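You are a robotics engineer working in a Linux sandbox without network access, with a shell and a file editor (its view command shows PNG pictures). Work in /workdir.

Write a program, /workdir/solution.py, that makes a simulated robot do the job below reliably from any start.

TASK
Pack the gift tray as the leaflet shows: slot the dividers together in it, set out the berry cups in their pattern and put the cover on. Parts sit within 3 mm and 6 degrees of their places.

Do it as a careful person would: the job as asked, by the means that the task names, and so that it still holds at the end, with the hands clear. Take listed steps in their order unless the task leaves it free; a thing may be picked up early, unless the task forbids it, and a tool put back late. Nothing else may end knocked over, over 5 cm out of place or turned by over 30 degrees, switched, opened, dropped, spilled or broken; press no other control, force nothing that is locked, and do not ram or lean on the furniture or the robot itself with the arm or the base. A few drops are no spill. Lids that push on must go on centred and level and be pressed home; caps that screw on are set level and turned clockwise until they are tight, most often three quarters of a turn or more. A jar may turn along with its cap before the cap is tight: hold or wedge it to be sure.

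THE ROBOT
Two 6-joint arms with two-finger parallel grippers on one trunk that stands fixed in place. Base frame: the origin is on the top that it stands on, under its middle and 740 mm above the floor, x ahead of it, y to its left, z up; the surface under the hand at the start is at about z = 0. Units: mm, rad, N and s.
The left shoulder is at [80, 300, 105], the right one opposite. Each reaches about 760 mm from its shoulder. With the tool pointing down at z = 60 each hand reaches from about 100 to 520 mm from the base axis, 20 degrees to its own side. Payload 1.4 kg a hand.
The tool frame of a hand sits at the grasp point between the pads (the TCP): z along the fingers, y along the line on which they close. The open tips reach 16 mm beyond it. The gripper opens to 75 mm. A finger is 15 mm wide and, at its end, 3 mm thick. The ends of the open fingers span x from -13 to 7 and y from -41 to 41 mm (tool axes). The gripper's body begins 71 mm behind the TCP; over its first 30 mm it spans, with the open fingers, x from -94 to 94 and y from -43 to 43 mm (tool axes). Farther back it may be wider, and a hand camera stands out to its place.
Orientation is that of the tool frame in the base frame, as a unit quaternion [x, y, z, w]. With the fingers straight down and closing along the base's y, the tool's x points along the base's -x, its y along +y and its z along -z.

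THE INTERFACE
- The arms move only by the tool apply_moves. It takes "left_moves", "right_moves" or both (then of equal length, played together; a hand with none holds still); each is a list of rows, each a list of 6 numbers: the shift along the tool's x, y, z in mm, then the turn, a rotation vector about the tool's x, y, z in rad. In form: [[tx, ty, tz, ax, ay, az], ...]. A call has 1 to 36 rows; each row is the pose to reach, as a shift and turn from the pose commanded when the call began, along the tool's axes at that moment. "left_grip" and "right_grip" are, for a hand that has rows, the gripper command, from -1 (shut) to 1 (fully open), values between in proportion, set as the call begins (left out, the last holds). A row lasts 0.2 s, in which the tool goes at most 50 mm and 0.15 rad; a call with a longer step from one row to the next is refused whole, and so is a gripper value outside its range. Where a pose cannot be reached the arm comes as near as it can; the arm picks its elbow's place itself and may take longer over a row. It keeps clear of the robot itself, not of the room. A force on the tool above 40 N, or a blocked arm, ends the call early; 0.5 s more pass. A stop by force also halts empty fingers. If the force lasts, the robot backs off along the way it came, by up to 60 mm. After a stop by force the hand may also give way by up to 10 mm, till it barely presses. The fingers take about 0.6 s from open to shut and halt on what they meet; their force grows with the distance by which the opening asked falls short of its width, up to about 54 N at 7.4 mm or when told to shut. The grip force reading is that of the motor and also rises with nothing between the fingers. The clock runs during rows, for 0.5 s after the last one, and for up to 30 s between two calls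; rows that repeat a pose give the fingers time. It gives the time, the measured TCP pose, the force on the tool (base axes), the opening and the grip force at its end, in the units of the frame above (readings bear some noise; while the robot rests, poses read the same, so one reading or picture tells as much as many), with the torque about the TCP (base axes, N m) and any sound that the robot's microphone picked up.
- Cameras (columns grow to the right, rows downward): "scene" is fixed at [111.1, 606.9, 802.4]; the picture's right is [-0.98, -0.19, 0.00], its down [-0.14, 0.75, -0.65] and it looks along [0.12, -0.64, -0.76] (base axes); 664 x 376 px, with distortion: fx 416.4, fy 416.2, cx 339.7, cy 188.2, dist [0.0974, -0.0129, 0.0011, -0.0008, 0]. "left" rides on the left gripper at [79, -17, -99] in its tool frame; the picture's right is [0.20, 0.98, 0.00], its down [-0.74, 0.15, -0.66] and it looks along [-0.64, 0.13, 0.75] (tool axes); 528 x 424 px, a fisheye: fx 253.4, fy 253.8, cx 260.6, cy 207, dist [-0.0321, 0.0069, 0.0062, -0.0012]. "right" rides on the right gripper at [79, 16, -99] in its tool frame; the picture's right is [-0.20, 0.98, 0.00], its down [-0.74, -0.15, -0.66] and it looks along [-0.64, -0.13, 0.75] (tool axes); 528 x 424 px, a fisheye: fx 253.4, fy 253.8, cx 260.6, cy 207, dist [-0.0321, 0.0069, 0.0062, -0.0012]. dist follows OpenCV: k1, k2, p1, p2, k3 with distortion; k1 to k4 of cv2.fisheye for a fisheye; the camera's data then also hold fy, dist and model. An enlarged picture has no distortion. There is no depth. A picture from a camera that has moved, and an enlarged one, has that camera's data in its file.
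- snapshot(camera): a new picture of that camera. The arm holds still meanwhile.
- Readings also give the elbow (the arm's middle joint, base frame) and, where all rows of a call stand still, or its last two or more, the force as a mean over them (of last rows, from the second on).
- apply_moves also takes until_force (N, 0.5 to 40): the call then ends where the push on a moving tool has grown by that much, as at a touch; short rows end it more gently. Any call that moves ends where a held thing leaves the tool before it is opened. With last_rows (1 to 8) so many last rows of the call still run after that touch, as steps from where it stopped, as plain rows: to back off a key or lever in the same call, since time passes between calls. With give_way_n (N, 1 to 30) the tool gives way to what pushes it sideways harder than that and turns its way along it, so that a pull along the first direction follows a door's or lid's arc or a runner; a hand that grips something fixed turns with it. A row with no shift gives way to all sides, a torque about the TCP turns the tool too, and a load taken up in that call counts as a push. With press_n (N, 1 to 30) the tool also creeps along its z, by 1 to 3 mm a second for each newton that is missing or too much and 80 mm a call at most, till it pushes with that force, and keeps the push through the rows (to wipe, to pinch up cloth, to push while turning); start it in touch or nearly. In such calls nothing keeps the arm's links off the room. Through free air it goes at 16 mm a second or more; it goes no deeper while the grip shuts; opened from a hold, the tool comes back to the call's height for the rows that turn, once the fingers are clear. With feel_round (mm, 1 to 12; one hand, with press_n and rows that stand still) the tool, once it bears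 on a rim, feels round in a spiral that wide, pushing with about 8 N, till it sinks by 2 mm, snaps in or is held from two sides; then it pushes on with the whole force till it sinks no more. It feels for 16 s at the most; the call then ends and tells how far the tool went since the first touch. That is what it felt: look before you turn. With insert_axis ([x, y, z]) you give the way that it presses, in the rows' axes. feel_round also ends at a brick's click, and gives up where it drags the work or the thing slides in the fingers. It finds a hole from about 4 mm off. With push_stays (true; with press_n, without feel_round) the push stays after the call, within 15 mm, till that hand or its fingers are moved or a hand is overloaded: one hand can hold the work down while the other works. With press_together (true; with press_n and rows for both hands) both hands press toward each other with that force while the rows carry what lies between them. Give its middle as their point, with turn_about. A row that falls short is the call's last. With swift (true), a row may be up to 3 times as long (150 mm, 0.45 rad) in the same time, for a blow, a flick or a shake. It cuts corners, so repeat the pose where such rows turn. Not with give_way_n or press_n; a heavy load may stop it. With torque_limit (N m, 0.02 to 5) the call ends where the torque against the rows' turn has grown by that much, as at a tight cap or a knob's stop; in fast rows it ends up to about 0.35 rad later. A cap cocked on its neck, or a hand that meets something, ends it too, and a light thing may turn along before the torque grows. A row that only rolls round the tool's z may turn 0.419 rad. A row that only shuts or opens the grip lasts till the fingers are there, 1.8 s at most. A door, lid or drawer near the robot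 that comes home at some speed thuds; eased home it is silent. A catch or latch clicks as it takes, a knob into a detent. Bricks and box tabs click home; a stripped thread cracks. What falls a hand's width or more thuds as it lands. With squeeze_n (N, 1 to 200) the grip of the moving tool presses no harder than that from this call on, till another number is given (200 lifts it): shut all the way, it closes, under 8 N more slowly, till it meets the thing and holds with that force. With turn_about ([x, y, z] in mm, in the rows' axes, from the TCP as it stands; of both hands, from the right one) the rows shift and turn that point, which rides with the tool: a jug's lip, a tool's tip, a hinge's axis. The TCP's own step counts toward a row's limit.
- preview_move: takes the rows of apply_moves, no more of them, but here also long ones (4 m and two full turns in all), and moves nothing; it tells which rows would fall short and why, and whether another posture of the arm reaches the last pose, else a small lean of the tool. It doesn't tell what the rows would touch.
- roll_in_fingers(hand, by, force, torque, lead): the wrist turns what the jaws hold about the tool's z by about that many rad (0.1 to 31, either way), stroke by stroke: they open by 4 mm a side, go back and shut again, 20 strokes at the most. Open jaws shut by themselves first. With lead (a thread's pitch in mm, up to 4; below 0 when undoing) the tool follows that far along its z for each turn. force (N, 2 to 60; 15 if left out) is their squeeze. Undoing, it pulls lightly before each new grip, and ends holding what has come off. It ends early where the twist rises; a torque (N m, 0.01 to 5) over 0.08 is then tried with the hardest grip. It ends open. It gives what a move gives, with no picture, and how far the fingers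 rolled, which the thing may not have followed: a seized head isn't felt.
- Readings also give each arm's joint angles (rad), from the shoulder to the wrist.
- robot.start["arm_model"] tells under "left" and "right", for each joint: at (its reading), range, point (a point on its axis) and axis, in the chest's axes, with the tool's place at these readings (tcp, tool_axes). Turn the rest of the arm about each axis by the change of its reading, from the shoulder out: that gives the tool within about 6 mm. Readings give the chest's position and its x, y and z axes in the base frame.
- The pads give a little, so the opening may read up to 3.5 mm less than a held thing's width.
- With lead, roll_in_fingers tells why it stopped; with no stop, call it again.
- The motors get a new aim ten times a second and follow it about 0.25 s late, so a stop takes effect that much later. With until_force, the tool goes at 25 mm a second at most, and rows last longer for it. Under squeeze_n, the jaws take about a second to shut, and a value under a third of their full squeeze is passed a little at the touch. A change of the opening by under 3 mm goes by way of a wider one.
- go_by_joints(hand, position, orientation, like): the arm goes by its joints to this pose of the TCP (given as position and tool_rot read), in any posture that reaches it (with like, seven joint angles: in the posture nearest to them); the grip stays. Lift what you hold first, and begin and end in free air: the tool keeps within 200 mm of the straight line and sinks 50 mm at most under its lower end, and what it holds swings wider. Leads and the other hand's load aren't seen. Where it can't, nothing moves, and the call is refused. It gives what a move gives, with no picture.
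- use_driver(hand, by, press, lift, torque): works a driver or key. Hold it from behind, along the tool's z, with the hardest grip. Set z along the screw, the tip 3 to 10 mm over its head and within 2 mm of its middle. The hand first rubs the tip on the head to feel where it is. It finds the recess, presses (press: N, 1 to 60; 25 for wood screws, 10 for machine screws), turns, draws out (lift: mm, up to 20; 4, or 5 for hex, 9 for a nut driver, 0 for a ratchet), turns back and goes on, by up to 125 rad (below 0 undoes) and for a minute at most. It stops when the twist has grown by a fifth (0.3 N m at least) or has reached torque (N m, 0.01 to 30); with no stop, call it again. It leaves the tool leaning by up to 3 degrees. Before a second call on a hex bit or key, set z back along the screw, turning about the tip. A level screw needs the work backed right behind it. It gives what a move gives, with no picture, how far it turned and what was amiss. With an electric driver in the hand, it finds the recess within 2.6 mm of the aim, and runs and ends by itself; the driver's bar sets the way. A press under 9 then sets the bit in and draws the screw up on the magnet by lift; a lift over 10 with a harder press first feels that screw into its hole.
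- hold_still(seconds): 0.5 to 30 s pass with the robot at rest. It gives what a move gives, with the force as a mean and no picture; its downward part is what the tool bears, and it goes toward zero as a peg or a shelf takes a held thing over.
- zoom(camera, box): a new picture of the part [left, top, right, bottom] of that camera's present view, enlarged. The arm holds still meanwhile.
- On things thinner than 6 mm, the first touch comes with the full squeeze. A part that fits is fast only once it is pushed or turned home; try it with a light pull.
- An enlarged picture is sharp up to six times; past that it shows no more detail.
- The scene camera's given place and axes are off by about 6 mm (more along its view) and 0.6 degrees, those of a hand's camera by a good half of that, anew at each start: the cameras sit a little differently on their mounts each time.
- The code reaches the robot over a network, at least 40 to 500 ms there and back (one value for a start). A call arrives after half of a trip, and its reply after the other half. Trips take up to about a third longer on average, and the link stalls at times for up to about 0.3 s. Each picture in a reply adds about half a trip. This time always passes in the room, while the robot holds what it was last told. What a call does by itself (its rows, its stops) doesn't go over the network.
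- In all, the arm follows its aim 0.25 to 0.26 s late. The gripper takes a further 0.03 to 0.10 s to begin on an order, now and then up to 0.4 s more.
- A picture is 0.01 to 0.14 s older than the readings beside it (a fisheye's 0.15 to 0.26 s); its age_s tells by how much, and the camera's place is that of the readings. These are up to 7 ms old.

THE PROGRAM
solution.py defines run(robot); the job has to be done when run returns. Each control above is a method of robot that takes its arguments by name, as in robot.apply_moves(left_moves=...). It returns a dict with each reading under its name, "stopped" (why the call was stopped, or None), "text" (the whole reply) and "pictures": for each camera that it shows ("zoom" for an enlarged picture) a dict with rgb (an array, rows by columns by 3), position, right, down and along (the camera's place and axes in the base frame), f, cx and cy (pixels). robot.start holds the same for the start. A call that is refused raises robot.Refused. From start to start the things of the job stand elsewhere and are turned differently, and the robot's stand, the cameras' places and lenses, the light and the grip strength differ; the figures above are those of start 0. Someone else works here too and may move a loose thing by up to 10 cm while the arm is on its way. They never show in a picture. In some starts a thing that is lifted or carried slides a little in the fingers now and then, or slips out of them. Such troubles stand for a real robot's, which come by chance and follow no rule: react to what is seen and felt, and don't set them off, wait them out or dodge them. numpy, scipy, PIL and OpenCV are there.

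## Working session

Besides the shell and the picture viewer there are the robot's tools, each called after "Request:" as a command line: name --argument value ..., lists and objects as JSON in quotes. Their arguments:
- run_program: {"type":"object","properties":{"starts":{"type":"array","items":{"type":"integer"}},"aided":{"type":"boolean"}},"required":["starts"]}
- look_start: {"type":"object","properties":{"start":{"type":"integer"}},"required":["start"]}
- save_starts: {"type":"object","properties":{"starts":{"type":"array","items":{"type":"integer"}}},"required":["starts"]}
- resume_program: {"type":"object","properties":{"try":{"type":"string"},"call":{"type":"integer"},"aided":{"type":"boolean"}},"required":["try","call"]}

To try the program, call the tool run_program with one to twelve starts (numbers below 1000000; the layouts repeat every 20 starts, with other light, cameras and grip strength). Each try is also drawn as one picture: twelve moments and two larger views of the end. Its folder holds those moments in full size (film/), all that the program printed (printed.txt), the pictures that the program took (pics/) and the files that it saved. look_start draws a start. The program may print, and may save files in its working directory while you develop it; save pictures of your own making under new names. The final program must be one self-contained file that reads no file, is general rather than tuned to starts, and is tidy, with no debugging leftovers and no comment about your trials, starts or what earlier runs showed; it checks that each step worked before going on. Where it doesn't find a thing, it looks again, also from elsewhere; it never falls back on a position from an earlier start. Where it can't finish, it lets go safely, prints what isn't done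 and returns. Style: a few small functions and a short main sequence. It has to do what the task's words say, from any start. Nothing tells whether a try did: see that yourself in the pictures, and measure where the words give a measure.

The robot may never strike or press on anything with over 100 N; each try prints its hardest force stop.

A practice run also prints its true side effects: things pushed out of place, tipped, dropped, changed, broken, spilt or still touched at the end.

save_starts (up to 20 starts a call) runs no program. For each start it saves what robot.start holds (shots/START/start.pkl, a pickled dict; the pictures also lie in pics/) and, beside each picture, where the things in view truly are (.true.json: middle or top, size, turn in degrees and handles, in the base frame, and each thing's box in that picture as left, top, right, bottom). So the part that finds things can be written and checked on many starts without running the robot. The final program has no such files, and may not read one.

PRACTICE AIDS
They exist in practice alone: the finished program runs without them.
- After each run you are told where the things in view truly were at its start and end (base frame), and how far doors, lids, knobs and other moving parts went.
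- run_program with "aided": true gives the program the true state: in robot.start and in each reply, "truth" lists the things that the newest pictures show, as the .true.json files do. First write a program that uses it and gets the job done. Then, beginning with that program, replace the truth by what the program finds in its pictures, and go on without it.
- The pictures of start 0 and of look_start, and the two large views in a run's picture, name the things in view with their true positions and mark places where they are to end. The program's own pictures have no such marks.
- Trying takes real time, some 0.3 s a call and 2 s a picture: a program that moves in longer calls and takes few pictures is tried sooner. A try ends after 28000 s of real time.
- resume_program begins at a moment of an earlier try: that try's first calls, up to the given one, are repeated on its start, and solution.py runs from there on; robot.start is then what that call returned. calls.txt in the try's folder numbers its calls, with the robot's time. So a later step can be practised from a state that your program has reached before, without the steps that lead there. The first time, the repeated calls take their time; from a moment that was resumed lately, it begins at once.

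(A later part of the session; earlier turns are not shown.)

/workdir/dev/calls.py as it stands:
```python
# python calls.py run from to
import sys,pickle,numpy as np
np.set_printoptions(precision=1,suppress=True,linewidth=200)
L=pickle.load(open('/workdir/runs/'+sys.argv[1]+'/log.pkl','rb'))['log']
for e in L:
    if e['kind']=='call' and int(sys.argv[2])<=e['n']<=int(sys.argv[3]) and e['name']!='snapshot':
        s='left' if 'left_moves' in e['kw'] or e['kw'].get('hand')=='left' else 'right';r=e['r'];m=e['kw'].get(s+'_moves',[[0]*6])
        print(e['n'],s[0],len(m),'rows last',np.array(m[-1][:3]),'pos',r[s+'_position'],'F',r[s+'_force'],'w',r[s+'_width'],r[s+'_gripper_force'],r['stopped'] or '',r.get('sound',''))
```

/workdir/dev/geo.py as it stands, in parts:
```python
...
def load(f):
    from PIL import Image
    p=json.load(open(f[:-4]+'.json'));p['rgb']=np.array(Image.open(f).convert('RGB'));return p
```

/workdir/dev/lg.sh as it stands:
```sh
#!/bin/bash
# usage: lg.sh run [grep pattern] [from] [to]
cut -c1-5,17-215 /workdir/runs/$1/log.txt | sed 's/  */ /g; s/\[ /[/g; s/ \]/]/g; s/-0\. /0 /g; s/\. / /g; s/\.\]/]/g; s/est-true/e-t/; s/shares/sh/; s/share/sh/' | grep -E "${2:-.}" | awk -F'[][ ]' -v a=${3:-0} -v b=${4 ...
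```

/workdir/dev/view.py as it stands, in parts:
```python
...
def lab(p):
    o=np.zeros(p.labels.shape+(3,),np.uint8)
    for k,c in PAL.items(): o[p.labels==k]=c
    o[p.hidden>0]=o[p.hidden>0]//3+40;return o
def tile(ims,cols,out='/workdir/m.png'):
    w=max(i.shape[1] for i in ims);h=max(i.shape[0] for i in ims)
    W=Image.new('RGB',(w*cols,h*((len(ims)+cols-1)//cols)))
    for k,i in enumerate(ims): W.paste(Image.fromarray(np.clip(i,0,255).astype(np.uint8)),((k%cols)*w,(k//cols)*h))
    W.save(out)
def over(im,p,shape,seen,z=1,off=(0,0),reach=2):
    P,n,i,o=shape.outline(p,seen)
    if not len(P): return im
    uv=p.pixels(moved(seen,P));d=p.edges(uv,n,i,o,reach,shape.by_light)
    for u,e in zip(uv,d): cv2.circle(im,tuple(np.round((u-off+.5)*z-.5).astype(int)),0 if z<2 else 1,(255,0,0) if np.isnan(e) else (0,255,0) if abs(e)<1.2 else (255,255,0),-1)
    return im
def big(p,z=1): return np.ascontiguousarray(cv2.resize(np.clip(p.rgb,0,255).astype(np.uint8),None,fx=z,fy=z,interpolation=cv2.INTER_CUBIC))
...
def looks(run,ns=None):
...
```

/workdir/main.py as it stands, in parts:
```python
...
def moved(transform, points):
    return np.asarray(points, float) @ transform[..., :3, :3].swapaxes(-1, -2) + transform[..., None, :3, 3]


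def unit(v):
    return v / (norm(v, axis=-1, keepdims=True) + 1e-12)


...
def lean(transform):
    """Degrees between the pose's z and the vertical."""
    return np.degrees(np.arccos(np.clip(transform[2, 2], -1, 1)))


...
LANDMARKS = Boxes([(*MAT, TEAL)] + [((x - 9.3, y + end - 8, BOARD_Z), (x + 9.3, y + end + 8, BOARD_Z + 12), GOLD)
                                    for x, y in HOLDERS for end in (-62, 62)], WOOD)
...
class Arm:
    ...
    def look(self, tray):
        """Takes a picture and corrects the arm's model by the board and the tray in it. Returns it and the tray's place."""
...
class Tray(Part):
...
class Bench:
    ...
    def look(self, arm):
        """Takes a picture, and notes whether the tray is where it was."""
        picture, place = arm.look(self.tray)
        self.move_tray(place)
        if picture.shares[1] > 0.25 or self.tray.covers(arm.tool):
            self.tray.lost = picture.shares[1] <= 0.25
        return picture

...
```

```bash
cd /workdir && dev/lg.sh 018_start5 . 157 228 | grep -v "pink\|^.* look.*xxx" | cut -c1-150 | sed 's/ tray \[.*//; s/tilt 0 yaw.*//'
```

```text
[157 look l sh 0.75 0.83 jump [0.2 -0.03 -0.09 -0.01 -0.03 0.01] at [0 1 111]
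[157 measure dark cup True sh 1.00 score 0.61 [-2.08 0.03 17.01 0 0 -134.91] e-t [-0.08 0.03 0.01] 
[157 DONE dark cup [0 0] 0.93
[157 PICK white cup [32 -236 12 0 0 0] 24 goals cost 12 left tilt 20
[160 look l sh 0.77 0.54 jump [-0.55 0.09 -1.9 0.26 0.14 -0.08] at [32 -233 125]
[160 measure white cup True sh 1.00 score 0.93 [32.11 -235.65 11.99 0 0 -60] e-t [0.11 0.35 -0.01] 
[160 measure white cup True sh 1.00 score 0.73 [-35.25 -404.95 0 0 0 -0] e-t [-0.25 -0.95 -0] 
[160 measure white cup True sh 1.00 score 0.67 [117.03 -258.07 11.99 0 0 0] e-t [0.03 -0.06 -0.01] 
[160 measure white cup False sh 0.00 score 0.31 [178.95 -337.71 12 0 0 0] e-t [0.95 -0.71 -0] 
[160 FAILED something has been moved
[163 look r sh 0.71 0.55 jump [-0.22 -0.95 0.23 -0.12 0.03 -0.29] at [161 -357 164]
[165 look r sh 0.69 0.56 jump [-0.21 -0.08 0.25 -0.08 -0.01 -0] at [162 -356 164]
[165 found all
[165 PICK white cup [32 -236 12 0 0 -60] 24 goals cost 12 left tilt 20
[169 look l sh 0.76 0.55 jump [-1.02 -0.57 -0.61 0.09 0.02 -0.18] at [30 -232 125]
[169 measure white cup True sh 1.00 score 0.96 [32.03 -235.58 11.98 0 0 -60] e-t [0.03 0.42 -0.02] 
[169 measure white cup True sh 1.00 score 0.74 [-35.14 -404.53 -0.01 0 0 -0] e-t [-0.14 -0.53 -0.01] 
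[169 measure white cup True sh 1.00 score 0.68 [116.76 -257.98 11.98 0 0 0] e-t [-0.24 0.02 -0.02] 
[169 measure white cup False sh 0.00 score 0.26 [178.25 -337.7 12 0 0 -0] e-t [0.25 -0.7 -0] 
[169 FAILED something has been moved
[172 look r sh 0.84 0.58 jump [0.3 -0.27 0.97 0.07 -0.16 -0.18] at [155 -351 163]
[174 look r sh 0.69 0.55 jump [-0.82 1.26 -0.02 -0.04 0.09 0.18] at [159 -354 163]
[174 found all
[174 PICK white cup [32 -236 12 0 0 -60] 24 goals cost 12 left tilt 20
[178 look l sh 0.74 0.52 jump [-0.48 -0.25 -0.78 0.11 0.03 -0.08] at [30 -234 125]
[178 measure white cup True sh 1.00 score 0.96 [31.93 -235.71 11.97 -0.01 0 -60] e-t [-0.07 0.29 -0.03] 
[178 measure white cup True sh 1.00 score 0.76 [-35.35 -404.36 -0.01 0 0 -0] e-t [-0.35 -0.36 -0.01] 
[178 measure white cup True sh 1.00 score 0.69 [116.52 -258.31 11.98 0 0 0] e-t [-0.49 -0.31 -0.02] 
[180 look l sh 0.68 0.36 jump [-0.6 0.12 -0.96 0.13 0.1 -0.03] at [30 -233 83]
[180 measure white cup True sh 1.00 score 0.94 [32.66 -235.3 11.96 -0.01 0 -60] e-t [0.66 0.7 -0.04] 
[180 measure white cup True sh 1.00 score 0.75 [-34.24 -404.64 -0.01 0 0 0] e-t [0.76 -0.64 -0.01] 
[190 look l sh 0.65 0.53 jump [0.52 0.1 0.57 -0.08 -0.09 0.06] at [31 -234 106]
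[190 inhand None sh 1.00 w 35.6 [-11.53 0.73 -38.07 -0.07 19.81 0.01] place [32.72 -235.82 66.28 -0.1 -0.15 -60] e-t [-0.31 0.25 0.28] 
[190 PUT white cup 24 left tilt 20
[192 look l sh 0.64 0.69 jump [-0.28 -0.25 -0.09 -0.12 0.13 -0.02] at [-1 54 108]
[192 inhand None sh 0.00 w 35.6 [-11.53 0.73 -38.07 -0.07 19.81 0.01] place [-0.28 56.05 68.71 0.06 0.21 45.28] e-t [-1.19 0.06 0.71] 
[195 look l sh 0.56 0.60 jump [0.07 -0.15 0.01 -0.02 0.04 -0.01] at [-1 55 62]
[195 inhand None sh 1.00 w 35.6 [-18.98 1.32 -33.75 -0.12 34.66 0.03] place [-6.38 51.19 23.66 -6.06 13.97 44.93] e-t [-2.94 -1.2 0.82] 
[197 look l sh 0.42 0.53 jump [0.35 0.81 -0.27 0.03 0.06 0.2] at [-1 54 59]
[197 inhand None sh 0.00 w 35.6 [-19.33 2.91 -43.11 -0.15 34.52 0.1] place [2.25 61.86 12.59 0.03 0.38 45.64] e-t [-0.6 2.92 -7.41] tilt 14 yaw 159.0
[200 look l sh 0.43 0.60 jump [0.2 -0.27 0.67 -0.03 -0.03 -0.07] at [-4 48 69]
[200 inhand None sh 0.00 w 35.6 [-19.33 2.91 -43.11 -0.15 34.52 0.1] place [-0.78 55.86 22.98 -0.06 0.31 44.71] e-t [-0.66 2.93 -8.02] tilt 14 yaw 158
[202 look l sh 0.41 0.49 jump [0.04 -0.14 -0.25 0.02 0.04 -0.05] at [-5 48 60]
[202 inhand None sh 0.00 w 35.6 [-19.33 2.91 -43.11 -0.15 34.52 0.1] place [-1.53 56.79 13.57 0.46 0.64 45.13] e-t [-0.21 3.71 -7.43] tilt 14 yaw 158.
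[205 look l sh 0.52 0.61 jump [0.33 0.06 0.41 -0.02 -0.08 0.01] at [-4 48 113]
[205 measure white cup True sh 1.00 score 0.43 [4.06 59.35 17 0 0 45.18] e-t [-0.94 -0.65 0] 
[205 PICK white cup [4 59 17 0 0 45] 24 goals cost 21 left tilt 10
[208 look l sh 0.90 0.72 jump [-0.13 0.4 0.2 0.09 -0.07 0.03] at [4 62 126]
[208 measure white cup True sh 1.00 score 0.68 [5.09 60.26 17 0 0 -104.86] e-t [0.09 0.26 0] 
[210 look l sh 0.73 0.69 jump [-0.7 -0.11 -0.31 0.06 0.1 -0.08] at [4 63 94]
[210 measure white cup True sh 1.00 score 0.71 [5.23 60.8 17 0 0 -104.85] e-t [0.23 0.8 0] 
[216 look l sh 0.74 0.71 jump [0.33 -0.01 0.23 -0.06 -0.13 0.08] at [8 62 115]
[216 inhand None sh 1.00 w 35.2 [-5.94 1.28 -44.87 -0.08 9.85 0.01] place [8.56 60.27 69.55 0.22 -0.22 -104.86] e-t [2.44 1.29 0.55] tilt 4 yaw 158.0
[216 PUT white cup 24 left tilt 10
[218 look l sh 0.65 0.63 jump [-0.47 0.19 -0.02 -0.04 0.12 0.04] at [-4 58 114]
[218 inhand None sh 1.00 w 35.2 [-5.97 1.46 -44.86 -0.09 9.79 0.02] place [-2.21 57.79 68.67 -0.43 0.22 -44.86] e-t [-0.05 1.92 0.67] tilt 5 yaw -142.
[221 look l sh 0.61 0.69 jump [0.11 0.18 -0.22 0.04 0.02 -0.03] at [-4 57 66]
[221 inhand None sh 1.00 w 35.2 [-5.98 1.45 -44.9 -0.09 9.79 0.02] place [-1.35 57.3 20.34 -0.09 0.07 -44.69] e-t [-0.3 2.32 0.34] tilt 4 yaw -142.0
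[223 look l sh 0.58 0.70 jump [0.08 0.09 0.05 -0.01 -0.01 0.02] at [-2 57 63]
[223 inhand None sh 1.00 w 35.2 [-5.97 1.41 -44.88 -0.08 9.8 0.01] place [-0.21 56.57 18.2 0.14 0.06 -44.86] e-t [-0.21 2.5 0.2] tilt 4 yaw -142.0
[226 look l sh 0.64 0.65 jump [-0.21 -0.2 0.33 -0.06 -0.01 -0.09] at [-3 57 115]
[226 measure white cup True sh 1.00 score 0.70 [-2.21 53.88 17 0 0 -44.72] e-t [-1.21 0.88 0] 
[226 PICK white cup [-2 54 17 0 0 -45] 24 goals cost 22 left tilt 10
```

```bash
cd /workdir/dev && cat > t29.py <<'E'
# per cup placement: errors at contact and after release, in tool axes
from view import *
for run in sys.argv[1:]:
    L=pickle.load(open('/workdir/runs/'+run+'/log.pkl','rb'))['log'];last=None;look=None
    for i,e in enumerate(L):
        if e['kind']=='look': look=e
        if e['kind']=='hand' and 'cup' in e['name']: last=(e,look)
        elif e['kind']=='measure' and last and e['name']==last[0]['name']:
            h,lk=last;last=None
            if e['n']-h['n']>4 or abs(e['place'][:2,3]).max()>80: continue
            goal=moved(look['tray'],[np.round(moved(inv(look['tray']),[e['place'][:3,3]])[0]/57)*57])[0][:2]
            R=np.array([unit(lk['tool'][:2,0]),unit(lk['tool'][:2,1])])
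            o=np.array([290 if 'start8' not in run else 240,0,0.]);tl=''
            if lk['truth']:
                t=min((t for t in lk['truth'] if 'cup' in t['name']),key=lambda t:abs(t['centre'][2]-42)+norm(np.array(t['centre'][:2])-lk['truth'][-1]['centre'][:2])*0) ;tl=max(t['tilt'] for t in lk['truth'] if 'cup' in t['name'] and t['tilt']<60)
            print(run[4:],h['n'],e['name'][:2],'tilt %2.0f'%(180-lean(lk['tool'])),'depth %.0f'%(-h['in_hand'][2,3]),'contact-goal',(R@(h['place'][:2,3]-goal)).round(1),'z %.1f'%h['place'][2,3],'after-contact',(R@(e['place']-h['place'])[:2,3]).round(1),'final %.1f'%norm(e['place'][:2,3]-goal),'y in hand %.1f'%h['in_hand'][1,3],'true tilt',tl)
E
python t29.py 018_start5 018_start9 018_start16
```

```text
start5 154 da tilt  0 depth -42 contact-goal [-0.1 -1.5] z 17.6 after-contact [-1.2  0.2] final 1.9 y in hand -0.3 true tilt 0
start5 202 wh tilt 34 depth -43 contact-goal [0.9 1. ] z 13.6 after-contact [-5.8 -2.2] final 5.0 y in hand 2.9 true tilt 14
start5 223 wh tilt 10 depth -45 contact-goal [-1.2  0.1] z 18.2 after-contact [-0.5 -3.3] final 3.6 y in hand 1.4 true tilt 4
start5 245 wh tilt 10 depth -45 contact-goal [0.2 0. ] z 17.4 after-contact [-0.4 -0.1] final 0.2 y in hand -0.0 true tilt 0
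start5 290 wh tilt 20 depth -40 contact-goal [ 0.  -0.1] z 15.7 after-contact [0.5 0. ] final 0.5 y in hand -0.0 true tilt 0
start5 324 wh tilt 20 depth -40 contact-goal [ 0.1 -0.4] z 17.8 after-contact [-1.1  1. ] final 1.1 y in hand -1.3 true tilt 0
start5 352 wh tilt 10 depth -41 contact-goal [-0.1 -0.3] z 15.0 after-contact [1.  0.6] final 1.0 y in hand -0.7 true tilt 0
start9 158 da tilt 20 depth -42 contact-goal [ 1.2 -1.3] z 15.5 after-contact [ 0.2 -0.9] final 2.6 y in hand 0.0 true tilt 0
start9 203 da tilt 20 depth -45 contact-goal [-0.6 -0.2] z 16.6 after-contact [-0.9  0.4] final 1.5 y in hand -0.5 true tilt 0
start9 251 wh tilt 20 depth -40 contact-goal [-0.5  0.2] z 16.5 after-contact [ 1.2 -0.4] final 0.7 y in hand -0.3 true tilt 0
start9 276 wh tilt  0 depth -40 contact-goal [-0.4 -0.3] z 17.1 after-contact [-0.  -0.9] final 1.3 y in hand 0.1 true tilt 0
start9 321 wh tilt 20 depth -40 contact-goal [ 1.1 -0.2] z 16.1 after-contact [-0.4 -0.1] final 0.7 y in hand 0.0 true tilt 0
start9 348 wh tilt 10 depth -41 contact-goal [-1.1  0.6] z 18.2 after-contact [0.  1.2] final 2.1 y in hand -1.0 true tilt 1
start9 434 wh tilt 12 depth -34 contact-goal [-0.3 -0.6] z 21.7 after-contact [-0.1  0.1] final 0.6 y in hand -0.4 true tilt 0
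start9 482 pi tilt  0 depth -43 contact-goal [-0.7  1.4] z 17.1 after-contact [-0.7  0.8] final 2.7 y in hand -0.8 true tilt 1
start9 503 pi tilt 20 depth -42 contact-goal [ 0.2 -0.2] z 17.4 after-contact [-1.1  0.1] final 0.9 y in hand 0.1 true tilt 0
start9 532 pi tilt 20 depth -36 contact-goal [-0.3 -0.4] z 17.2 after-contact [-0.9 -0.1] final 1.4 y in hand 0.0 true tilt 0
start9 564 pi tilt 20 depth -41 contact-goal [0.4 0.1] z 16.9 after-contact [ 2.2 -3.4] final 4.2 y in hand 1.3 true tilt 4
start9 609 pi tilt 20 depth -46 contact-goal [0.5 0.1] z 16.3 after-contact [-1.8  2.2] final 2.7 y in hand 0.0 true tilt 4
start9 632 pi tilt 20 depth -43 contact-goal [-0.1 -0. ] z 16.6 after-contact [-0.1 -0.6] final 0.7 y in hand 0.0 true tilt 0
start9 655 pi tilt 21 depth -34 contact-goal [ 1.3 -0.6] z 18.9 after-contact [-0.3 -1.5] final 2.3 y in hand 0.6 true tilt 0
start9 678 pi tilt 10 depth -47 contact-goal [-0.9 -0.8] z 17.0 after-contact [-0.2 -0.2] final 1.5 y in hand -0.2 true tilt 1
start16 172 da tilt 10 depth -49 contact-goal [-1.  -0.7] z 8.7 after-contact [2.6 0.2] final 1.7 y in hand -0.4 true tilt 0
start16 245 wh tilt  0 depth -42 contact-goal [ 0.4 -0.1] z 17.6 after-contact [-1.  -0.7] final 1.0 y in hand 0.4 true tilt 0
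start16 272 wh tilt  9 depth -36 contact-goal [ 0.5 -1.9] z 19.3 after-contact [-0.4  1.4] final 0.4 y in hand -0.7 true tilt 1
```

```bash
cd /workdir; for r in 9 16; do echo == $r; dev/lg.sh 018_start$r 'PICK|DONE|FAILED|INSPECT|NOT HOME|found|!!' | cut -c1-90 | sed 's/ goals cost/g/; s/ divider//' | tr '\n' ' ' | fold -w 4000; echo; done
```

```text
== 9
[29 found [('cover', [93, 326], 1), ('dark c', [163, -252], 0), ('white ', [-79, -185], 0) [29 PICK gold [-75 255 12 0 0 90] 2g 16 left tilt 0 [49 DONE gold [28.5 0] 0.11 [49 PICK gold [-30 255 12 0 0 90] 2g 20 left tilt 0 [69 DONE gold [-28.5 0] 0.13 [73 INSPECT True [73 PICK white [140 0 12 0 0 90] 2g 17 left tilt 0 [91 DONE white [0 28.5] 0.17 [91 PICK white [185 0 12 0 0 90] 2g 17 left tilt 0 [113 DONE white [0 -28.5] 0.16 [117 INSPECT True [117 PICK dark cup [163 -252 12 0 0 0] 36g 43 right tilt 10 [121 FAILED something has been moved [125 found all [125 PICK dark cup [163 -252 12 0 0 -90] 24g 12 right tilt 20 [161 PICK dark cup [1 -2 17 0 0 45] 24g 29 right tilt 20 [206 DONE dark cup [0 0] 0.73 [206 PICK white cup [31 -212 12 0 0 -0] 168g 165 right tilt 10 [231 PICK white cup [-157 -296 0 0 0 -0] 24g 13 left tilt 20 [254 DONE white cup [0 57] 0.34 [254 PICK white cup [-78 -185 12 0 0 -0] 24g 9 left tilt 0 [279 DONE white cup [57 0] 0.64 [279 PICK white cup [59 -227 12 0 0 30] 24g 12 left tilt 20 [282 FAILED something has been moved [287 found all [287 PICK white cup [59 -226 12 0 0 -60] 24g 12 right tilt 20 [324 DONE white cup [-57 0] 0.34 [324 PICK white cup [-52 -325 12 0 0 0] 24g 11 right tilt 10 [351 PICK white cup [-1 -55 17 0 0 45] 24g 21 right tilt 20 [374 NOT HOME 1.7 [376 FAILED the white cup can't be set down as it is held [383 NOT HOME 3.6 [396 PICK white cup [-33 -266 12 0 0 90] 24g 11 right tilt 10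 [407 !! apply_moves stopped in row 8 (right hand): the held thing left the tool; the comma [409 FAILED the white cup is not in the hand [413 found all [413 PICK white cup [-31 -259 12 0 0 -0] 24g 11 right tilt 10 [437 DONE white cup [0 -57] 0.30 [437 PICK pink cup [78 -325 12 0 0 0] 168g 165 right tilt 10 [460 PICK pink cup [-162 -199 0 0 0 0] 24g 10 left tilt 0 [485 PICK pink cup [58 55 17 0 0 -135] 24g 20 left tilt 20 [506 DONE pink cup [57 57] 0.45 [506 PICK pink cup [15 -271 12 0 0 30] 24g 12 left tilt 20 [535 DONE pink cup [-57 57] 0.68 [535 PICK pink cup [20 -395 0 0 0 -0] 24g 12 right tilt 20 [567 PICK pink cup [57 -61 17 0 0 45] 24g 22 right tilt 20 [612 PICK pink cup [56 -53 17 0 0 45] 24g 22 right tilt 20 [635 DONE pink cup [57 -57] 0.36 [635 PICK pink cup [179 -153 12 0 0 -0] 24g 12 right tilt 20 [658 PICK pink cup [-56 -58 17 0 0 45] 24g 23 right tilt 10 [681 DONE pink cup [-57 -57] 0.74 [686 INSPECT True [686 PICK cover [92 325 14 0 0 -4] 4g 7 left tilt 15 [698 NOT HOME 13.6 [704 found all [708 found all [733 found all [735 NOT HOME 13.1 [742 found all [746 found all [771 found all [774 NOT HOME 11.5 [781 found all [785 found all [792 !! apply_moves stopped in row 23 (left hand): the held thing left the tool; the comma [812 found all [814 FAILED the cover is not in the hand [819 found all [819 PICK cover [-39 163 12 -6 5 2] 4g 7 left tilt 8 [822 FAILED something has been moved [826 found all [826 PICK cover [-47 148 13 -8 7 -3] 4g 7 left tilt 7 [839 FAILED the hand does not get to the cover [839 PICK cover [-46 151 13 13 13 177] 4g 7 left tilt 5 [850 FAILED the hand does not get to the cover [850 PICK cover [-45 149 13 14 12 179] 4g 7 left tilt 4 [853 FAILED something has been moved [857 found all [857 PICK cover [-49 137 13 -1 1 -2] 4g 7 left tilt 14 [860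 FAILED something has been moved [864 found all [864 PICK cover [-46 146 13 3 -3 -3] 4g 7 left tilt 16 [867 FAILED something has been moved [871 found all [871 PICK cover [-47 131 13 -5 1 -3] 4g 7 left tilt 12 [884 FAILED the hand does not get to the cover [884 PICK cover [-45 142 13 4 3 179] 4g 7 left tilt 13 [894 FAILED the hand does not get to the cover [894 PICK cover [-49 129 15 11 10 177] 4g 7 left tilt 10 [903 FAILED the hand does not get to the cover [903 FAILED the cover is not in its place 
== 16
[28 found [('cover', [98, 307], 0), ('dark c', [-135, -229], 0), ('white ', [107, -279], 0 [28 PICK gold [-30 255 12 0 0 90] 2g 16 left tilt 0 [51 DONE gold [28.5 0] 0.15 [51 PICK gold [-75 255 12 0 0 90] 2g 16 left tilt 0 [70 DONE gold [-28.5 0] 0.16 [74 INSPECT True [74 PICK white [140 0 12 0 0 90] 2g 16 left tilt 0 [96 DONE white [0 28.5] 0.19 [96 PICK white [185 0 12 0 0 90] 2g 18 left tilt 0 [117 NOT HOME 2.9 [128 DONE white [0 -28.5] 0.20 [132 INSPECT True [132 PICK dark cup [-135 -229 0 0 0 -0] 24g 9 left tilt 0 [138 FAILED something has been moved [144 found [('cover', [96, 304], 0), 'dark cup LOST', ('white ', [107, -279], 0), ('pink c [148 found all [148 PICK dark cup [-210 -171 0 0 0 -0] 24g 10 right tilt 10 [175 DONE dark cup [0 0] 0.85 [175 PICK white cup [55 -195 12 0 0 -0] 24g 12 right tilt 20 [210 NOT HOME 7.1 [212 FAILED the white cup can't be set down as it is held [224 PICK white cup [-139 89 0 0 0 0] 24g 8 left tilt 0 [248 DONE white cup [0 57] 0.48 [248 PICK white cup [18 -226 12 0 0 -0] 24g 11 left tilt 10 [275 DONE white cup [57 0] 0.22 [275 PICK white cup [107 -278 12 0 0 -0] 84g 40 right tilt 0 [281 FAILED something has been moved [285 found all [285 PICK white cup [107 -279 12 0 0 -90] 24g 9 right tilt 0 [290 FAILED something has been moved [294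 found all [294 PICK white cup [107 -280 12 0 0 -90] 24g 9 right tilt 0 [299 FAILED something has been moved [303 found all [303 PICK white cup [107 -279 12 0 0 -90] 24g 9 right tilt 0 [308 FAILED something has been moved [312 found all [312 PICK white cup [107 -278 12 0 0 -90] 24g 9 right tilt 0 [317 FAILED something has been moved [321 found all [321 PICK white cup [107 -279 12 0 0 -90] 24g 9 right tilt 0 [326 FAILED something has been moved [330 found all [330 PICK white cup [107 -279 12 0 0 -90] 24g 9 right tilt 0 [335 FAILED something has been moved [339 found all [339 PICK white cup [107 -279 12 0 0 -90] 24g 9 right tilt 0 [344 FAILED something has been moved [348 found all [348 PICK white cup [107 -279 12 0 0 -90] 24g 9 right tilt 0 [353 FAILED something has been moved [357 found all [357 PICK white cup [107 -279 12 0 0 -90] 24g 9 right tilt 0 [362 FAILED something has been moved [362 FAILED the white cup is not in its place 
```

```bash
cd /workdir; dev/lg.sh 018_start9 . 686 701 | cut -c1-170; cd dev; python - <<'E'
from view import *
P=looks('018_start9',[689,690,691,692,693,694,695,696,697,698,699,700]);print([p.n for p in P])
ims=[]
for p in P[-4:-1]:
    t=Tray();t.place=p.e['tray']
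    im=big(p);over(im,p,t.shapes[0],inv(p.camera)@t.place);over(im,p,LANDMARKS,inv(p.camera));ims.append(im)
ims+=[lab(p) for p in P[-4:-1]]
tile(ims,3)
E
```

```text
[686 look l sh 0.92 0.63 jump [-0.02 0.79 -0.12 0.06 0.08 0.24] at [4 10 165] tray [0.11 1.31 0.44] e-t [0.08 -0.68 -0.49]
[686 measure dark cup True sh 1.00 score 0.65 [1.66 2.99 17.01 0 0 45.44] e-t [-0.34 -0.01 0.01] tilt 0 yaw -138.0
[686 measure dark cup True sh 1.00 score 0.59 [1.55 1.94 17.01 0 0 45.44] e-t [-0.45 -1.06 0.01] tilt 0 yaw -138.0
[686 measure white cup True sh 1.00 score 0.67 [57.7 1.99 17.02 0 0 45.44] e-t [-0.3 -0.01 0.02] tilt 0 yaw 66.0
[686 measure white cup True sh 1.00 score 0.64 [57.79 0.98 17.02 0 0 45.44] e-t [-0.21 -1.02 0.02] tilt 0 yaw 66.0
[686 measure pink cup True sh 1.00 score 0.78 [58.54 -54.15 17.02 0 0 45.44] e-t [0.53 -0.15 0.02] tilt 0 yaw -90.0
[686 measure pink cup True sh 1.00 score 0.73 [58.33 -54.79 17.02 0 0 45.44] e-t [0.33 -0.79 0.02] tilt 0 yaw -90.0
[686 measure white cup True sh 1.00 score 0.63 [-56.39 1.49 17.01 0 0 45.44] e-t [-0.39 0.49 0.01] tilt 0 yaw 59.0
[686 measure white cup True sh 1.00 score 0.66 [-56.58 0.51 17.01 0 0 45.44] e-t [-0.58 -0.49 0.01] tilt 0 yaw 59.0
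[686 measure pink cup True sh 1.00 score 0.73 [-56.31 58.06 17.01 0 0 45.44] e-t [-0.31 -0.94 0.01] tilt 0 yaw 13.0
[686 measure pink cup True sh 1.00 score 0.64 [-56.33 58.04 17.01 0 0 45.44] e-t [-0.33 -0.96 0.01] tilt 0 yaw 13.0
[686 measure white cup True sh 1.00 score 0.74 [-0.43 58.15 17.01 0 0 45.44] e-t [0.57 -0.85 0.01] tilt 0 yaw -24.0
[686 measure white cup True sh 1.00 score 0.59 [-0.75 57.69 17.01 0 0 45.44] e-t [0.25 -1.31 0.01] tilt 0 yaw -24.0
[686 measure pink cup True sh 1.00 score 0.71 [57.97 59.03 17.02 0 0 45.44] e-t [-0.04 0.03 0.02] tilt 0 yaw -110.0
[686 measure pink cup True sh 1.00 score 0.33 [57.19 58.63 17.02 0 0 45.44] e-t [-0.81 -0.37 0.02] tilt 0 yaw -110.0
[686 measure white cup True sh 1.00 score 0.70 [1.47 -54.49 17.01 0 0 45.44] e-t [0.47 0.51 0.01] tilt 0 yaw 88.0
[686 measure white cup True sh 1.00 score 0.79 [1.4 -55.59 17.01 0 0 45.44] e-t [0.4 -0.59 0.01] tilt 0 yaw 88.0
[686 measure pink cup True sh 1.00 score 0.63 [-56.28 -57.41 17.01 0 0 -44.56] e-t [-0.28 -0.41 0.01] tilt 0 yaw -54.0
[686 measure pink cup True sh 1.00 score 0.78 [-56.31 -58.19 17.01 0 0 -44.56] e-t [-0.31 -1.19 0.01] tilt 0 yaw -54.0
[686 INSPECT True
[686 PICK cover [92 325 14 0 0 -4] 4 goals cost 7 left tilt 15
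[689 look l sh 0.38 0.00 jump [-0.16 -0.23 -0.4 -0.08 0.08 0.04] at [91 322 142] tray [0.11 1.31 0.44] 
[689 measure cover True sh 0.85 [92.02 325.63 13.56 0.11 -0.1 176.24] e-t [-0.92 -0.42 1.56] tilt 0 yaw -94.0
[691 look l sh 0.39 0.00 jump [0.24 -0.09 0.23 0 -0.06 -0.01] at [89 323 128] tray [0.11 1.31 0.44] 
[691 measure cover True sh 0.83 [91.71 326.15 13.16 0.11 -0.08 176.35] e-t [-1.24 0.11 1.16] tilt 0 yaw -94.0
[696 look l sh 0.37 0.00 jump [-0.11 0.02 -0.16 -0.02 0.03 0.02] at [88 323 149] tray [0.11 1.31 0.44] 
[696 inhand None sh 0.78 w 38.6 [-19.47 -0.03 -85.64 19.54 5.38 148.73] place [89.25 323.96 60.71 1.61 0.78 176.1] e-t [-0.93 -0.67 1.71] tilt 1 yaw -94.0
[696 PUT cover 4 left tilt 14
[698 look l sh 0.00 0.00 jump [0 0 0 0 0 -0] at [-3 4 159] tray [0.11 1.31 0.44] 
[698 inhand None sh 0.79 w 38.6 [-19.46 0.21 -85.63 19.61 5.12 148.82] place [-2.48 2.09 71.08 1 0.23 90.7] e-t [-0.87 0.72 0.07] tilt 1 yaw -179.0
[698 NOT HOME 13.6
[700 look l sh 0.00 0.00 jump [0 0 0 0 0 0] at [-5 5 160] tray [0.11 1.31 0.44] 
[700 inhand None sh 0.80 w 38.6 [-19.48 0.14 -85.61 19.58 5.22 148.8] place [-5.67 3.93 72.69 2.35 0.53 90.62] e-t [-0.26 0.05 0.66] tilt 2 yaw -179.0
[689, 691, 696, 698, 700]
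```

View /workdir/m.png

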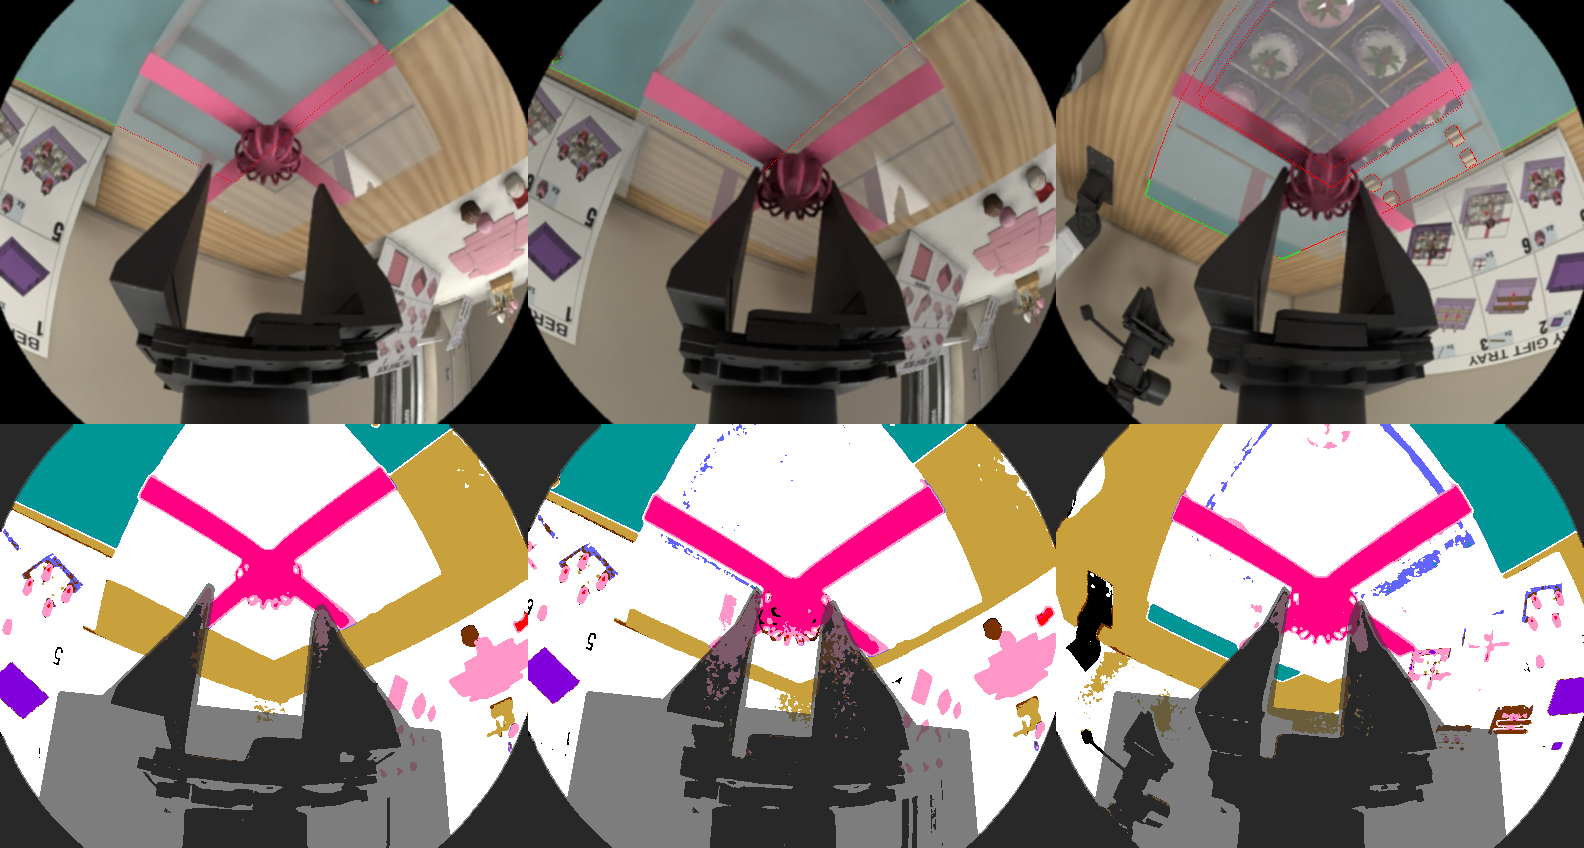

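```bash
cd /workdir; for r in 5 9 16; do dev/lg.sh 018_start$r 'measure.*False' 0 690| cut -c1-120 | head -9; done; echo; dev/lg.sh 018_start16 'inhand|NOT' 105 128 | cut -c1-170; (cd dev; python calls.py 018_start16 112 127); dev/lg.sh 018_start16 'inhand|NOT|PUT' 160 224 | cut -c1-170;  dev/lg.sh 018_start9 'inhand|NOT|PUT' 360 412 | cut -c1-170
```

```text
[160 measure white cup False sh 0.00 score 0.31 [178.95 -337.71 12 0 0 0] e-t [0.95 -0.71 -0] tilt 0 yaw 27.0
[169 measure white cup False sh 0.00 score 0.26 [178.25 -337.7 12 0 0 -0] e-t [0.25 -0.7 -0] tilt 0 yaw 27.0
[254 measure white cup False sh 0.00 score -0.12 [-34.32 -405.28 -0.01 0 0 60] e-t [37.68 59.72 -0.01] tilt 0 yaw -46.0
[121 measure pink cup False sh 0.00 score 0.32 [161.33 -153.06 27.43 -2.09 77.98 2.58] e-t [6.75 0.25 -4.38] tilt 0 yaw 
[282 measure pink cup False sh 0.00 score 0.35 [179.66 -148.63 27.41 -29.68 73.87 36.68] e-t [18.32 20.28 -4.37] tilt 0 
[138 measure dark cup False sh 0.00 score -0.12 [-135 -228.47 0 0 0 165] e-t [74 -58.47 0] tilt 0 yaw -10.0
[281 measure pink cup False sh 0.00 score 0.30 [143.94 -404.4 23.81 76.38 76.69 -64.12] e-t [0.04 -1.02 0.48] tilt 100 y
[290 measure pink cup False sh 0.00 score 0.28 [145.12 -405.25 23.81 80.86 73.62 -67.89] e-t [-1.19 -1.76 0.48] tilt 100
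[299 measure pink cup False sh 0.00 score 0.30 [144.47 -405.1 23.81 79.82 74.35 -67] e-t [-1.27 -1.66 0.48] tilt 100 yaw
[308 measure pink cup False sh 0.00 score 0.27 [144.99 -405.37 23.81 81.15 73.41 -68.13] e-t [-1.48 -1.86 0.48] tilt 100
[317 measure pink cup False sh 0.00 score 0.24 [144.77 -404.85 23.81 80.53 73.86 -67.59] e-t [-1.35 -1.38 0.48] tilt 100
[326 measure pink cup False sh 0.00 score 0.33 [144.8 -405.07 23.81 80.04 74.19 -67.2] e-t [-1.07 -1.62 0.48] tilt 100 y
[335 measure pink cup False sh 0.00 score 0.28 [144.49 -404.79 23.81 78.85 75.03 -66.18] e-t [-0.73 -1.39 0.48] tilt 100
[344 measure pink cup False sh 0.00 score 0.29 [144.65 -404.85 23.81 79.15 74.82 -66.45] e-t [-0.74 -1.44 0.48] tilt 100

[111 inhand None sh 0.89 w 1.5 [7.77 0.08 -28.96 0 0.19 -0.01] place [194.44 -5.08 50.04 0.73 -2.49 -90.06] e-t [-0.06 1.19 1.03] tilt 3 yaw -90.0
[115 inhand None sh 0.87 w 1.5 [7.73 0.07 -28.7 -0.04 0.08 -0.02] place [-0.47 -28.43 48.92 0.06 -0.12 0.26] e-t [-0.5 -0.45 1.92] tilt 0 yaw 0.0
[117 inhand None sh 0.06 w 1.5 [6.88 0.44 -36.23 0.03 3.15 -0.39] place [-1.1 -28.74 10.97 -0.15 3.1 -0.35] e-t [-0.34 -0.7 -6.05] tilt 0 yaw 0.0
[117 NOT HOME 2.9
[119 inhand None sh 0.90 w 1.5 [7.76 0.05 -28.58 -0.07 -0.02 -0.04] place [-0.77 -28.79 57.65 -0.02 -0.01 -0.03] e-t [-0.77 -0.78 1.65] tilt 0 yaw 0.0
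[123 inhand None sh 0.87 w 1.5 [7.7 0.04 -28.56 -0.09 -0.02 -0.03] place [0.24 -29.44 49.61 -0.18 -0.18 -0.01] e-t [-0.8 -0.39 1.61] tilt 0 yaw 0.0
[125 inhand None sh 0.07 w 1.5 [7.7 0.04 -28.56 -0.09 -0.02 -0.03] place [-0.68 -28.79 18.53 -0.1 0.07 -0.01] e-t [-0.66 -0.76 1.53] tilt 0 yaw 0.0
112 l 23 rows last [ -31.6 -194.6   -7.5] pos [274.9, 39.5, 83.1] F [-0.2, 0.8, -0.1] w 1.5 23.7  
113 l 3 rows last [1.3 0.2 3.2] pos [274.9, 40.8, 79.5] F [0.2, 0.0, -0.3] w 1.5 24.5  
114 l 3 rows last [-0.7  0.5 -0. ] pos [275.3, 40.6, 79.9] F [2.0, -0.6, -0.7] w 1.5 24.5  
116 l 9 rows last [ 0.1  3.3 33.2] pos [275.8, 40.2, 49.1] F [-0.1, -0.2, 0.4] w 1.5 23.8  
118 l 7 rows last [ -0.1  -3.7 -43. ] pos [275.0, 40.3, 88.5] F [-0.8, -0.3, -0.6] w 1.5 24.2  
120 l 3 rows last [0.7 0.9 7.2] pos [275.4, 40.3, 83.4] F [1.4, -1.9, 1.3] w 1.5 24.4  
121 l 3 rows last [-0.9  0.4  3.2] pos [275.9, 40.5, 79.9] F [0.6, 0.7, 0.7] w 1.5 24.3  
122 l 3 rows last [ 0.6 -0.4  0.2] pos [276.1, 39.7, 80.5] F [-0.2, -1.2, 0.5] w 1.5 24.3  
124 l 9 rows last [ 0.3  3.3 32.7] pos [275.2, 40.3, 49.1] F [-0.3, -0.7, 2.0] w 1.5 24.0  
126 l 1 rows last [0. 0. 0.] pos [275.1, 40.2, 49.2] F [-0.1, -0.6, 0.8] w 9.0 0.0  
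127 l 6 rows last [  0.2  -3.5 -37.2] pos [273.9, 41.7, 81.8] F [-1.6, 1.4, -1.3] w 9.0 0.0  
[160 inhand None sh 0.00 w 35.7 [-6.27 0 -41.26 0 10 0] place [-208.81 -171.31 51.75 0 -0.02 74.98] e-t [-0.82 -0.31 0.75] tilt 0 yaw -9.0
[160 PUT dark cup 24 right tilt 10
[162 inhand None sh 0.00 w 35.7 [-6.27 0 -41.26 0 10 0] place [0.91 -0.91 68.71 0.1 -0.26 44.79] e-t [-0.17 0.01 -0.29] tilt 0 yaw -39.0
[168 inhand None sh 0.00 w 35.7 [-6.27 0 -41.26 0 10 0] place [-0.15 -1.26 20.75 -0.2 0.35 44.98] e-t [-0.05 -0.12 -1.25] tilt 0 yaw -39.0
[170 inhand None sh 0.00 w 35.7 [-6.27 0 -41.26 0 10 0] place [0.09 0.05 21.13 -0.05 0.16 45.02] e-t [0.15 0.1 -0.87] tilt 0 yaw -39.0
[172 inhand None sh 0.00 w 35.7 [-5.85 -0.44 -48.96 0.01 10.07 -0] place [1.32 0.57 8.69 -0.17 0.33 45.03] e-t [1.42 1.69 -8.31] tilt 0 yaw -39.0
[186 inhand None sh 0.00 w 35.8 [-11.13 0 -39.44 0 20 0] place [52.08 -196.81 61.28 -0.09 0.5 30.02] e-t [-2.72 -1.71 -0.72] tilt 0 yaw -169.0
[186 PUT white cup 24 right tilt 19
[189 inhand None sh 1.00 w 35.8 [-18.65 -0.22 -34.14 0.02 35.03 -0.01] place [-5.91 47.97 67.21 -6.18 14.77 44.56] e-t [-3.17 -3.27 1.29] tilt 1 yaw -154.0
[195 inhand None sh 0.00 w 35.8 [-18.65 -0.22 -34.14 0.02 35.03 -0.01] place [-0.07 56.13 19.58 -0.27 0.22 45.07] e-t [-3.03 -3.73 -0.42] tilt 14 yaw -154.0
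[201 inhand None sh 1.00 w 35.8 [-18.66 -0.27 -34.13 0.02 35.02 -0.01] place [-0.86 55.87 19.99 -0.22 0.34 45.28] e-t [-2.76 -2.99 -0.01] tilt 14 yaw -154.0
[207 inhand None sh 0.00 w 35.8 [-18.66 -0.27 -34.13 0.02 35.02 -0.01] place [-0.63 57.34 20.64 0.12 0.2 45.37] e-t [-3.53 -3.67 -0.36] tilt 14 yaw -154.0
[210 inhand None sh 1.00 w 35.0 [-10.99 0.67 -37.27 -0.07 20.58 0.01] place [6.43 67.9 20.31 6.39 -14.59 45.01] e-t [-3.19 0.06 0.4] tilt 8 yaw -153.0
[210 NOT HOME 7.1
[212 inhand None sh 1.00 w 35.0 [-18.36 0.13 -33.13 -0.01 35.25 0] place [0.82 58.62 64.41 0.02 -0.13 45.21] e-t [-3.23 -2.41 0.41] tilt 7 yaw -153.0
[212 PUT white cup 168 right tilt 35
[214 inhand None sh 0.00 w 35.0 [-18.36 0.13 -33.13 -0.01 35.25 0] place [13.47 -225.92 62.8 0 0.28 -0.1] e-t [-4.41 0.09 0.8] tilt 6 yaw 162.0
[218 inhand None sh 0.00 w 35.0 [-18.36 0.13 -33.13 -0.01 35.25 0] place [14.04 -225.99 16.41 -0.15 0.14 -0.05] e-t [-3.9 0.08 1.41] tilt 7 yaw 162.0
[221 inhand None sh 0.00 w 35.0 [-18.36 0.13 -33.13 -0.01 35.25 0] place [16.21 -224.7 14.42 0.03 -0.39 -0.26] e-t [-3.97 0.29 1.42] tilt 4 yaw 162.0
[361 inhand None sh 0.00 w 35.6 [-11.62 0 -45.25 0 20 0] place [-2.1 -56.89 65.42 -0.4 0.53 44.95] e-t [-1.96 -1.64 -0.59] tilt 1 yaw 43.0
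[361 PUT white cup 24 right tilt 19
[363 inhand None sh 1.00 w 35.6 [-11.65 -0.95 -44.14 0.05 19.83 -0.02] place [-2.17 -57.77 67.44 -0.23 0.44 45.09] e-t [-1.03 -2.61 0.44] tilt 1 yaw 44.0
[368 inhand None sh 0.50 w 35.6 [-29.48 -1.48 -27.38 0.05 54.63 -0.04] place [-15.76 -73.75 31.33 -13.67 33.01 43.58] e-t [-6.66 -8.65 5.85] tilt 0 yaw 44.0
[374 inhand None sh 0.00 w 35.6 [-29.48 -1.48 -27.38 0.05 54.63 -0.04] place [-0.97 -58.78 21.31 -0.43 0.3 44.98] e-t [-5.92 -7.57 0.31] tilt 22 yaw 44.0
[374 NOT HOME 1.7
[376 inhand None sh 0.00 w 35.6 [-29.48 -1.48 -27.38 0.05 54.63 -0.04] place [-2.22 -59.74 64.16 -0.84 0.91 45.15] e-t [-7 -8.26 -0.85] tilt 21 yaw 44.0
[376 PUT white cup 168 right tilt 53
[378 inhand None sh 0.00 w 35.6 [-29.48 -1.48 -27.38 0.05 54.63 -0.04] place [-32.67 -270.68 62.27 0.47 0.94 90.04] e-t [0.73 -11.55 0.27] tilt 22 yaw 88.0
[380 inhand None sh 0.00 w 35.6 [-29.48 -1.48 -27.38 0.05 54.63 -0.04] place [-30.84 -270.24 16.81 0.31 0.37 89.72] e-t [2.35 -11.23 0.81] tilt 22 yaw 88.0
[383 inhand None sh 0.00 w 35.6 [-29.48 -1.48 -27.38 0.05 54.63 -0.04] place [-30.18 -263.13 15.31 1.84 -1.68 90.36] e-t [1.86 -10.11 0.29] tilt 14 yaw 89.0
[383 NOT HOME 3.6
[385 inhand None sh 0.00 w 35.6 [-29.48 -1.48 -27.38 0.05 54.63 -0.04] place [-31.94 -263.52 62.37 1.97 -1.32 90.56] e-t [1.24 -9.43 -0.64] tilt 13 yaw 89.0
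[387 inhand None sh 0.00 w 35.6 [-29.48 -1.48 -27.38 0.05 54.63 -0.04] place [-33.11 -270.28 63.03 0.25 0.3 90.12] e-t [1.05 -9.27 1.03] tilt 11 yaw 88.0
[390 inhand None sh 0.00 w 35.6 [-29.48 -1.48 -27.38 0.05 54.63 -0.04] place [-30.56 -269.79 17.57 0.02 0.04 89.84] e-t [1.45 -8.79 0.57] tilt 11 yaw 88.0
[393 inhand None sh 0.00 w 35.6 [-29.48 -1.48 -27.38 0.05 54.63 -0.04] place [-30.22 -265.22 13.73 1.22 -0.91 90.14] e-t [1.87 -8.81 0.72] tilt 4 yaw 89.0
```

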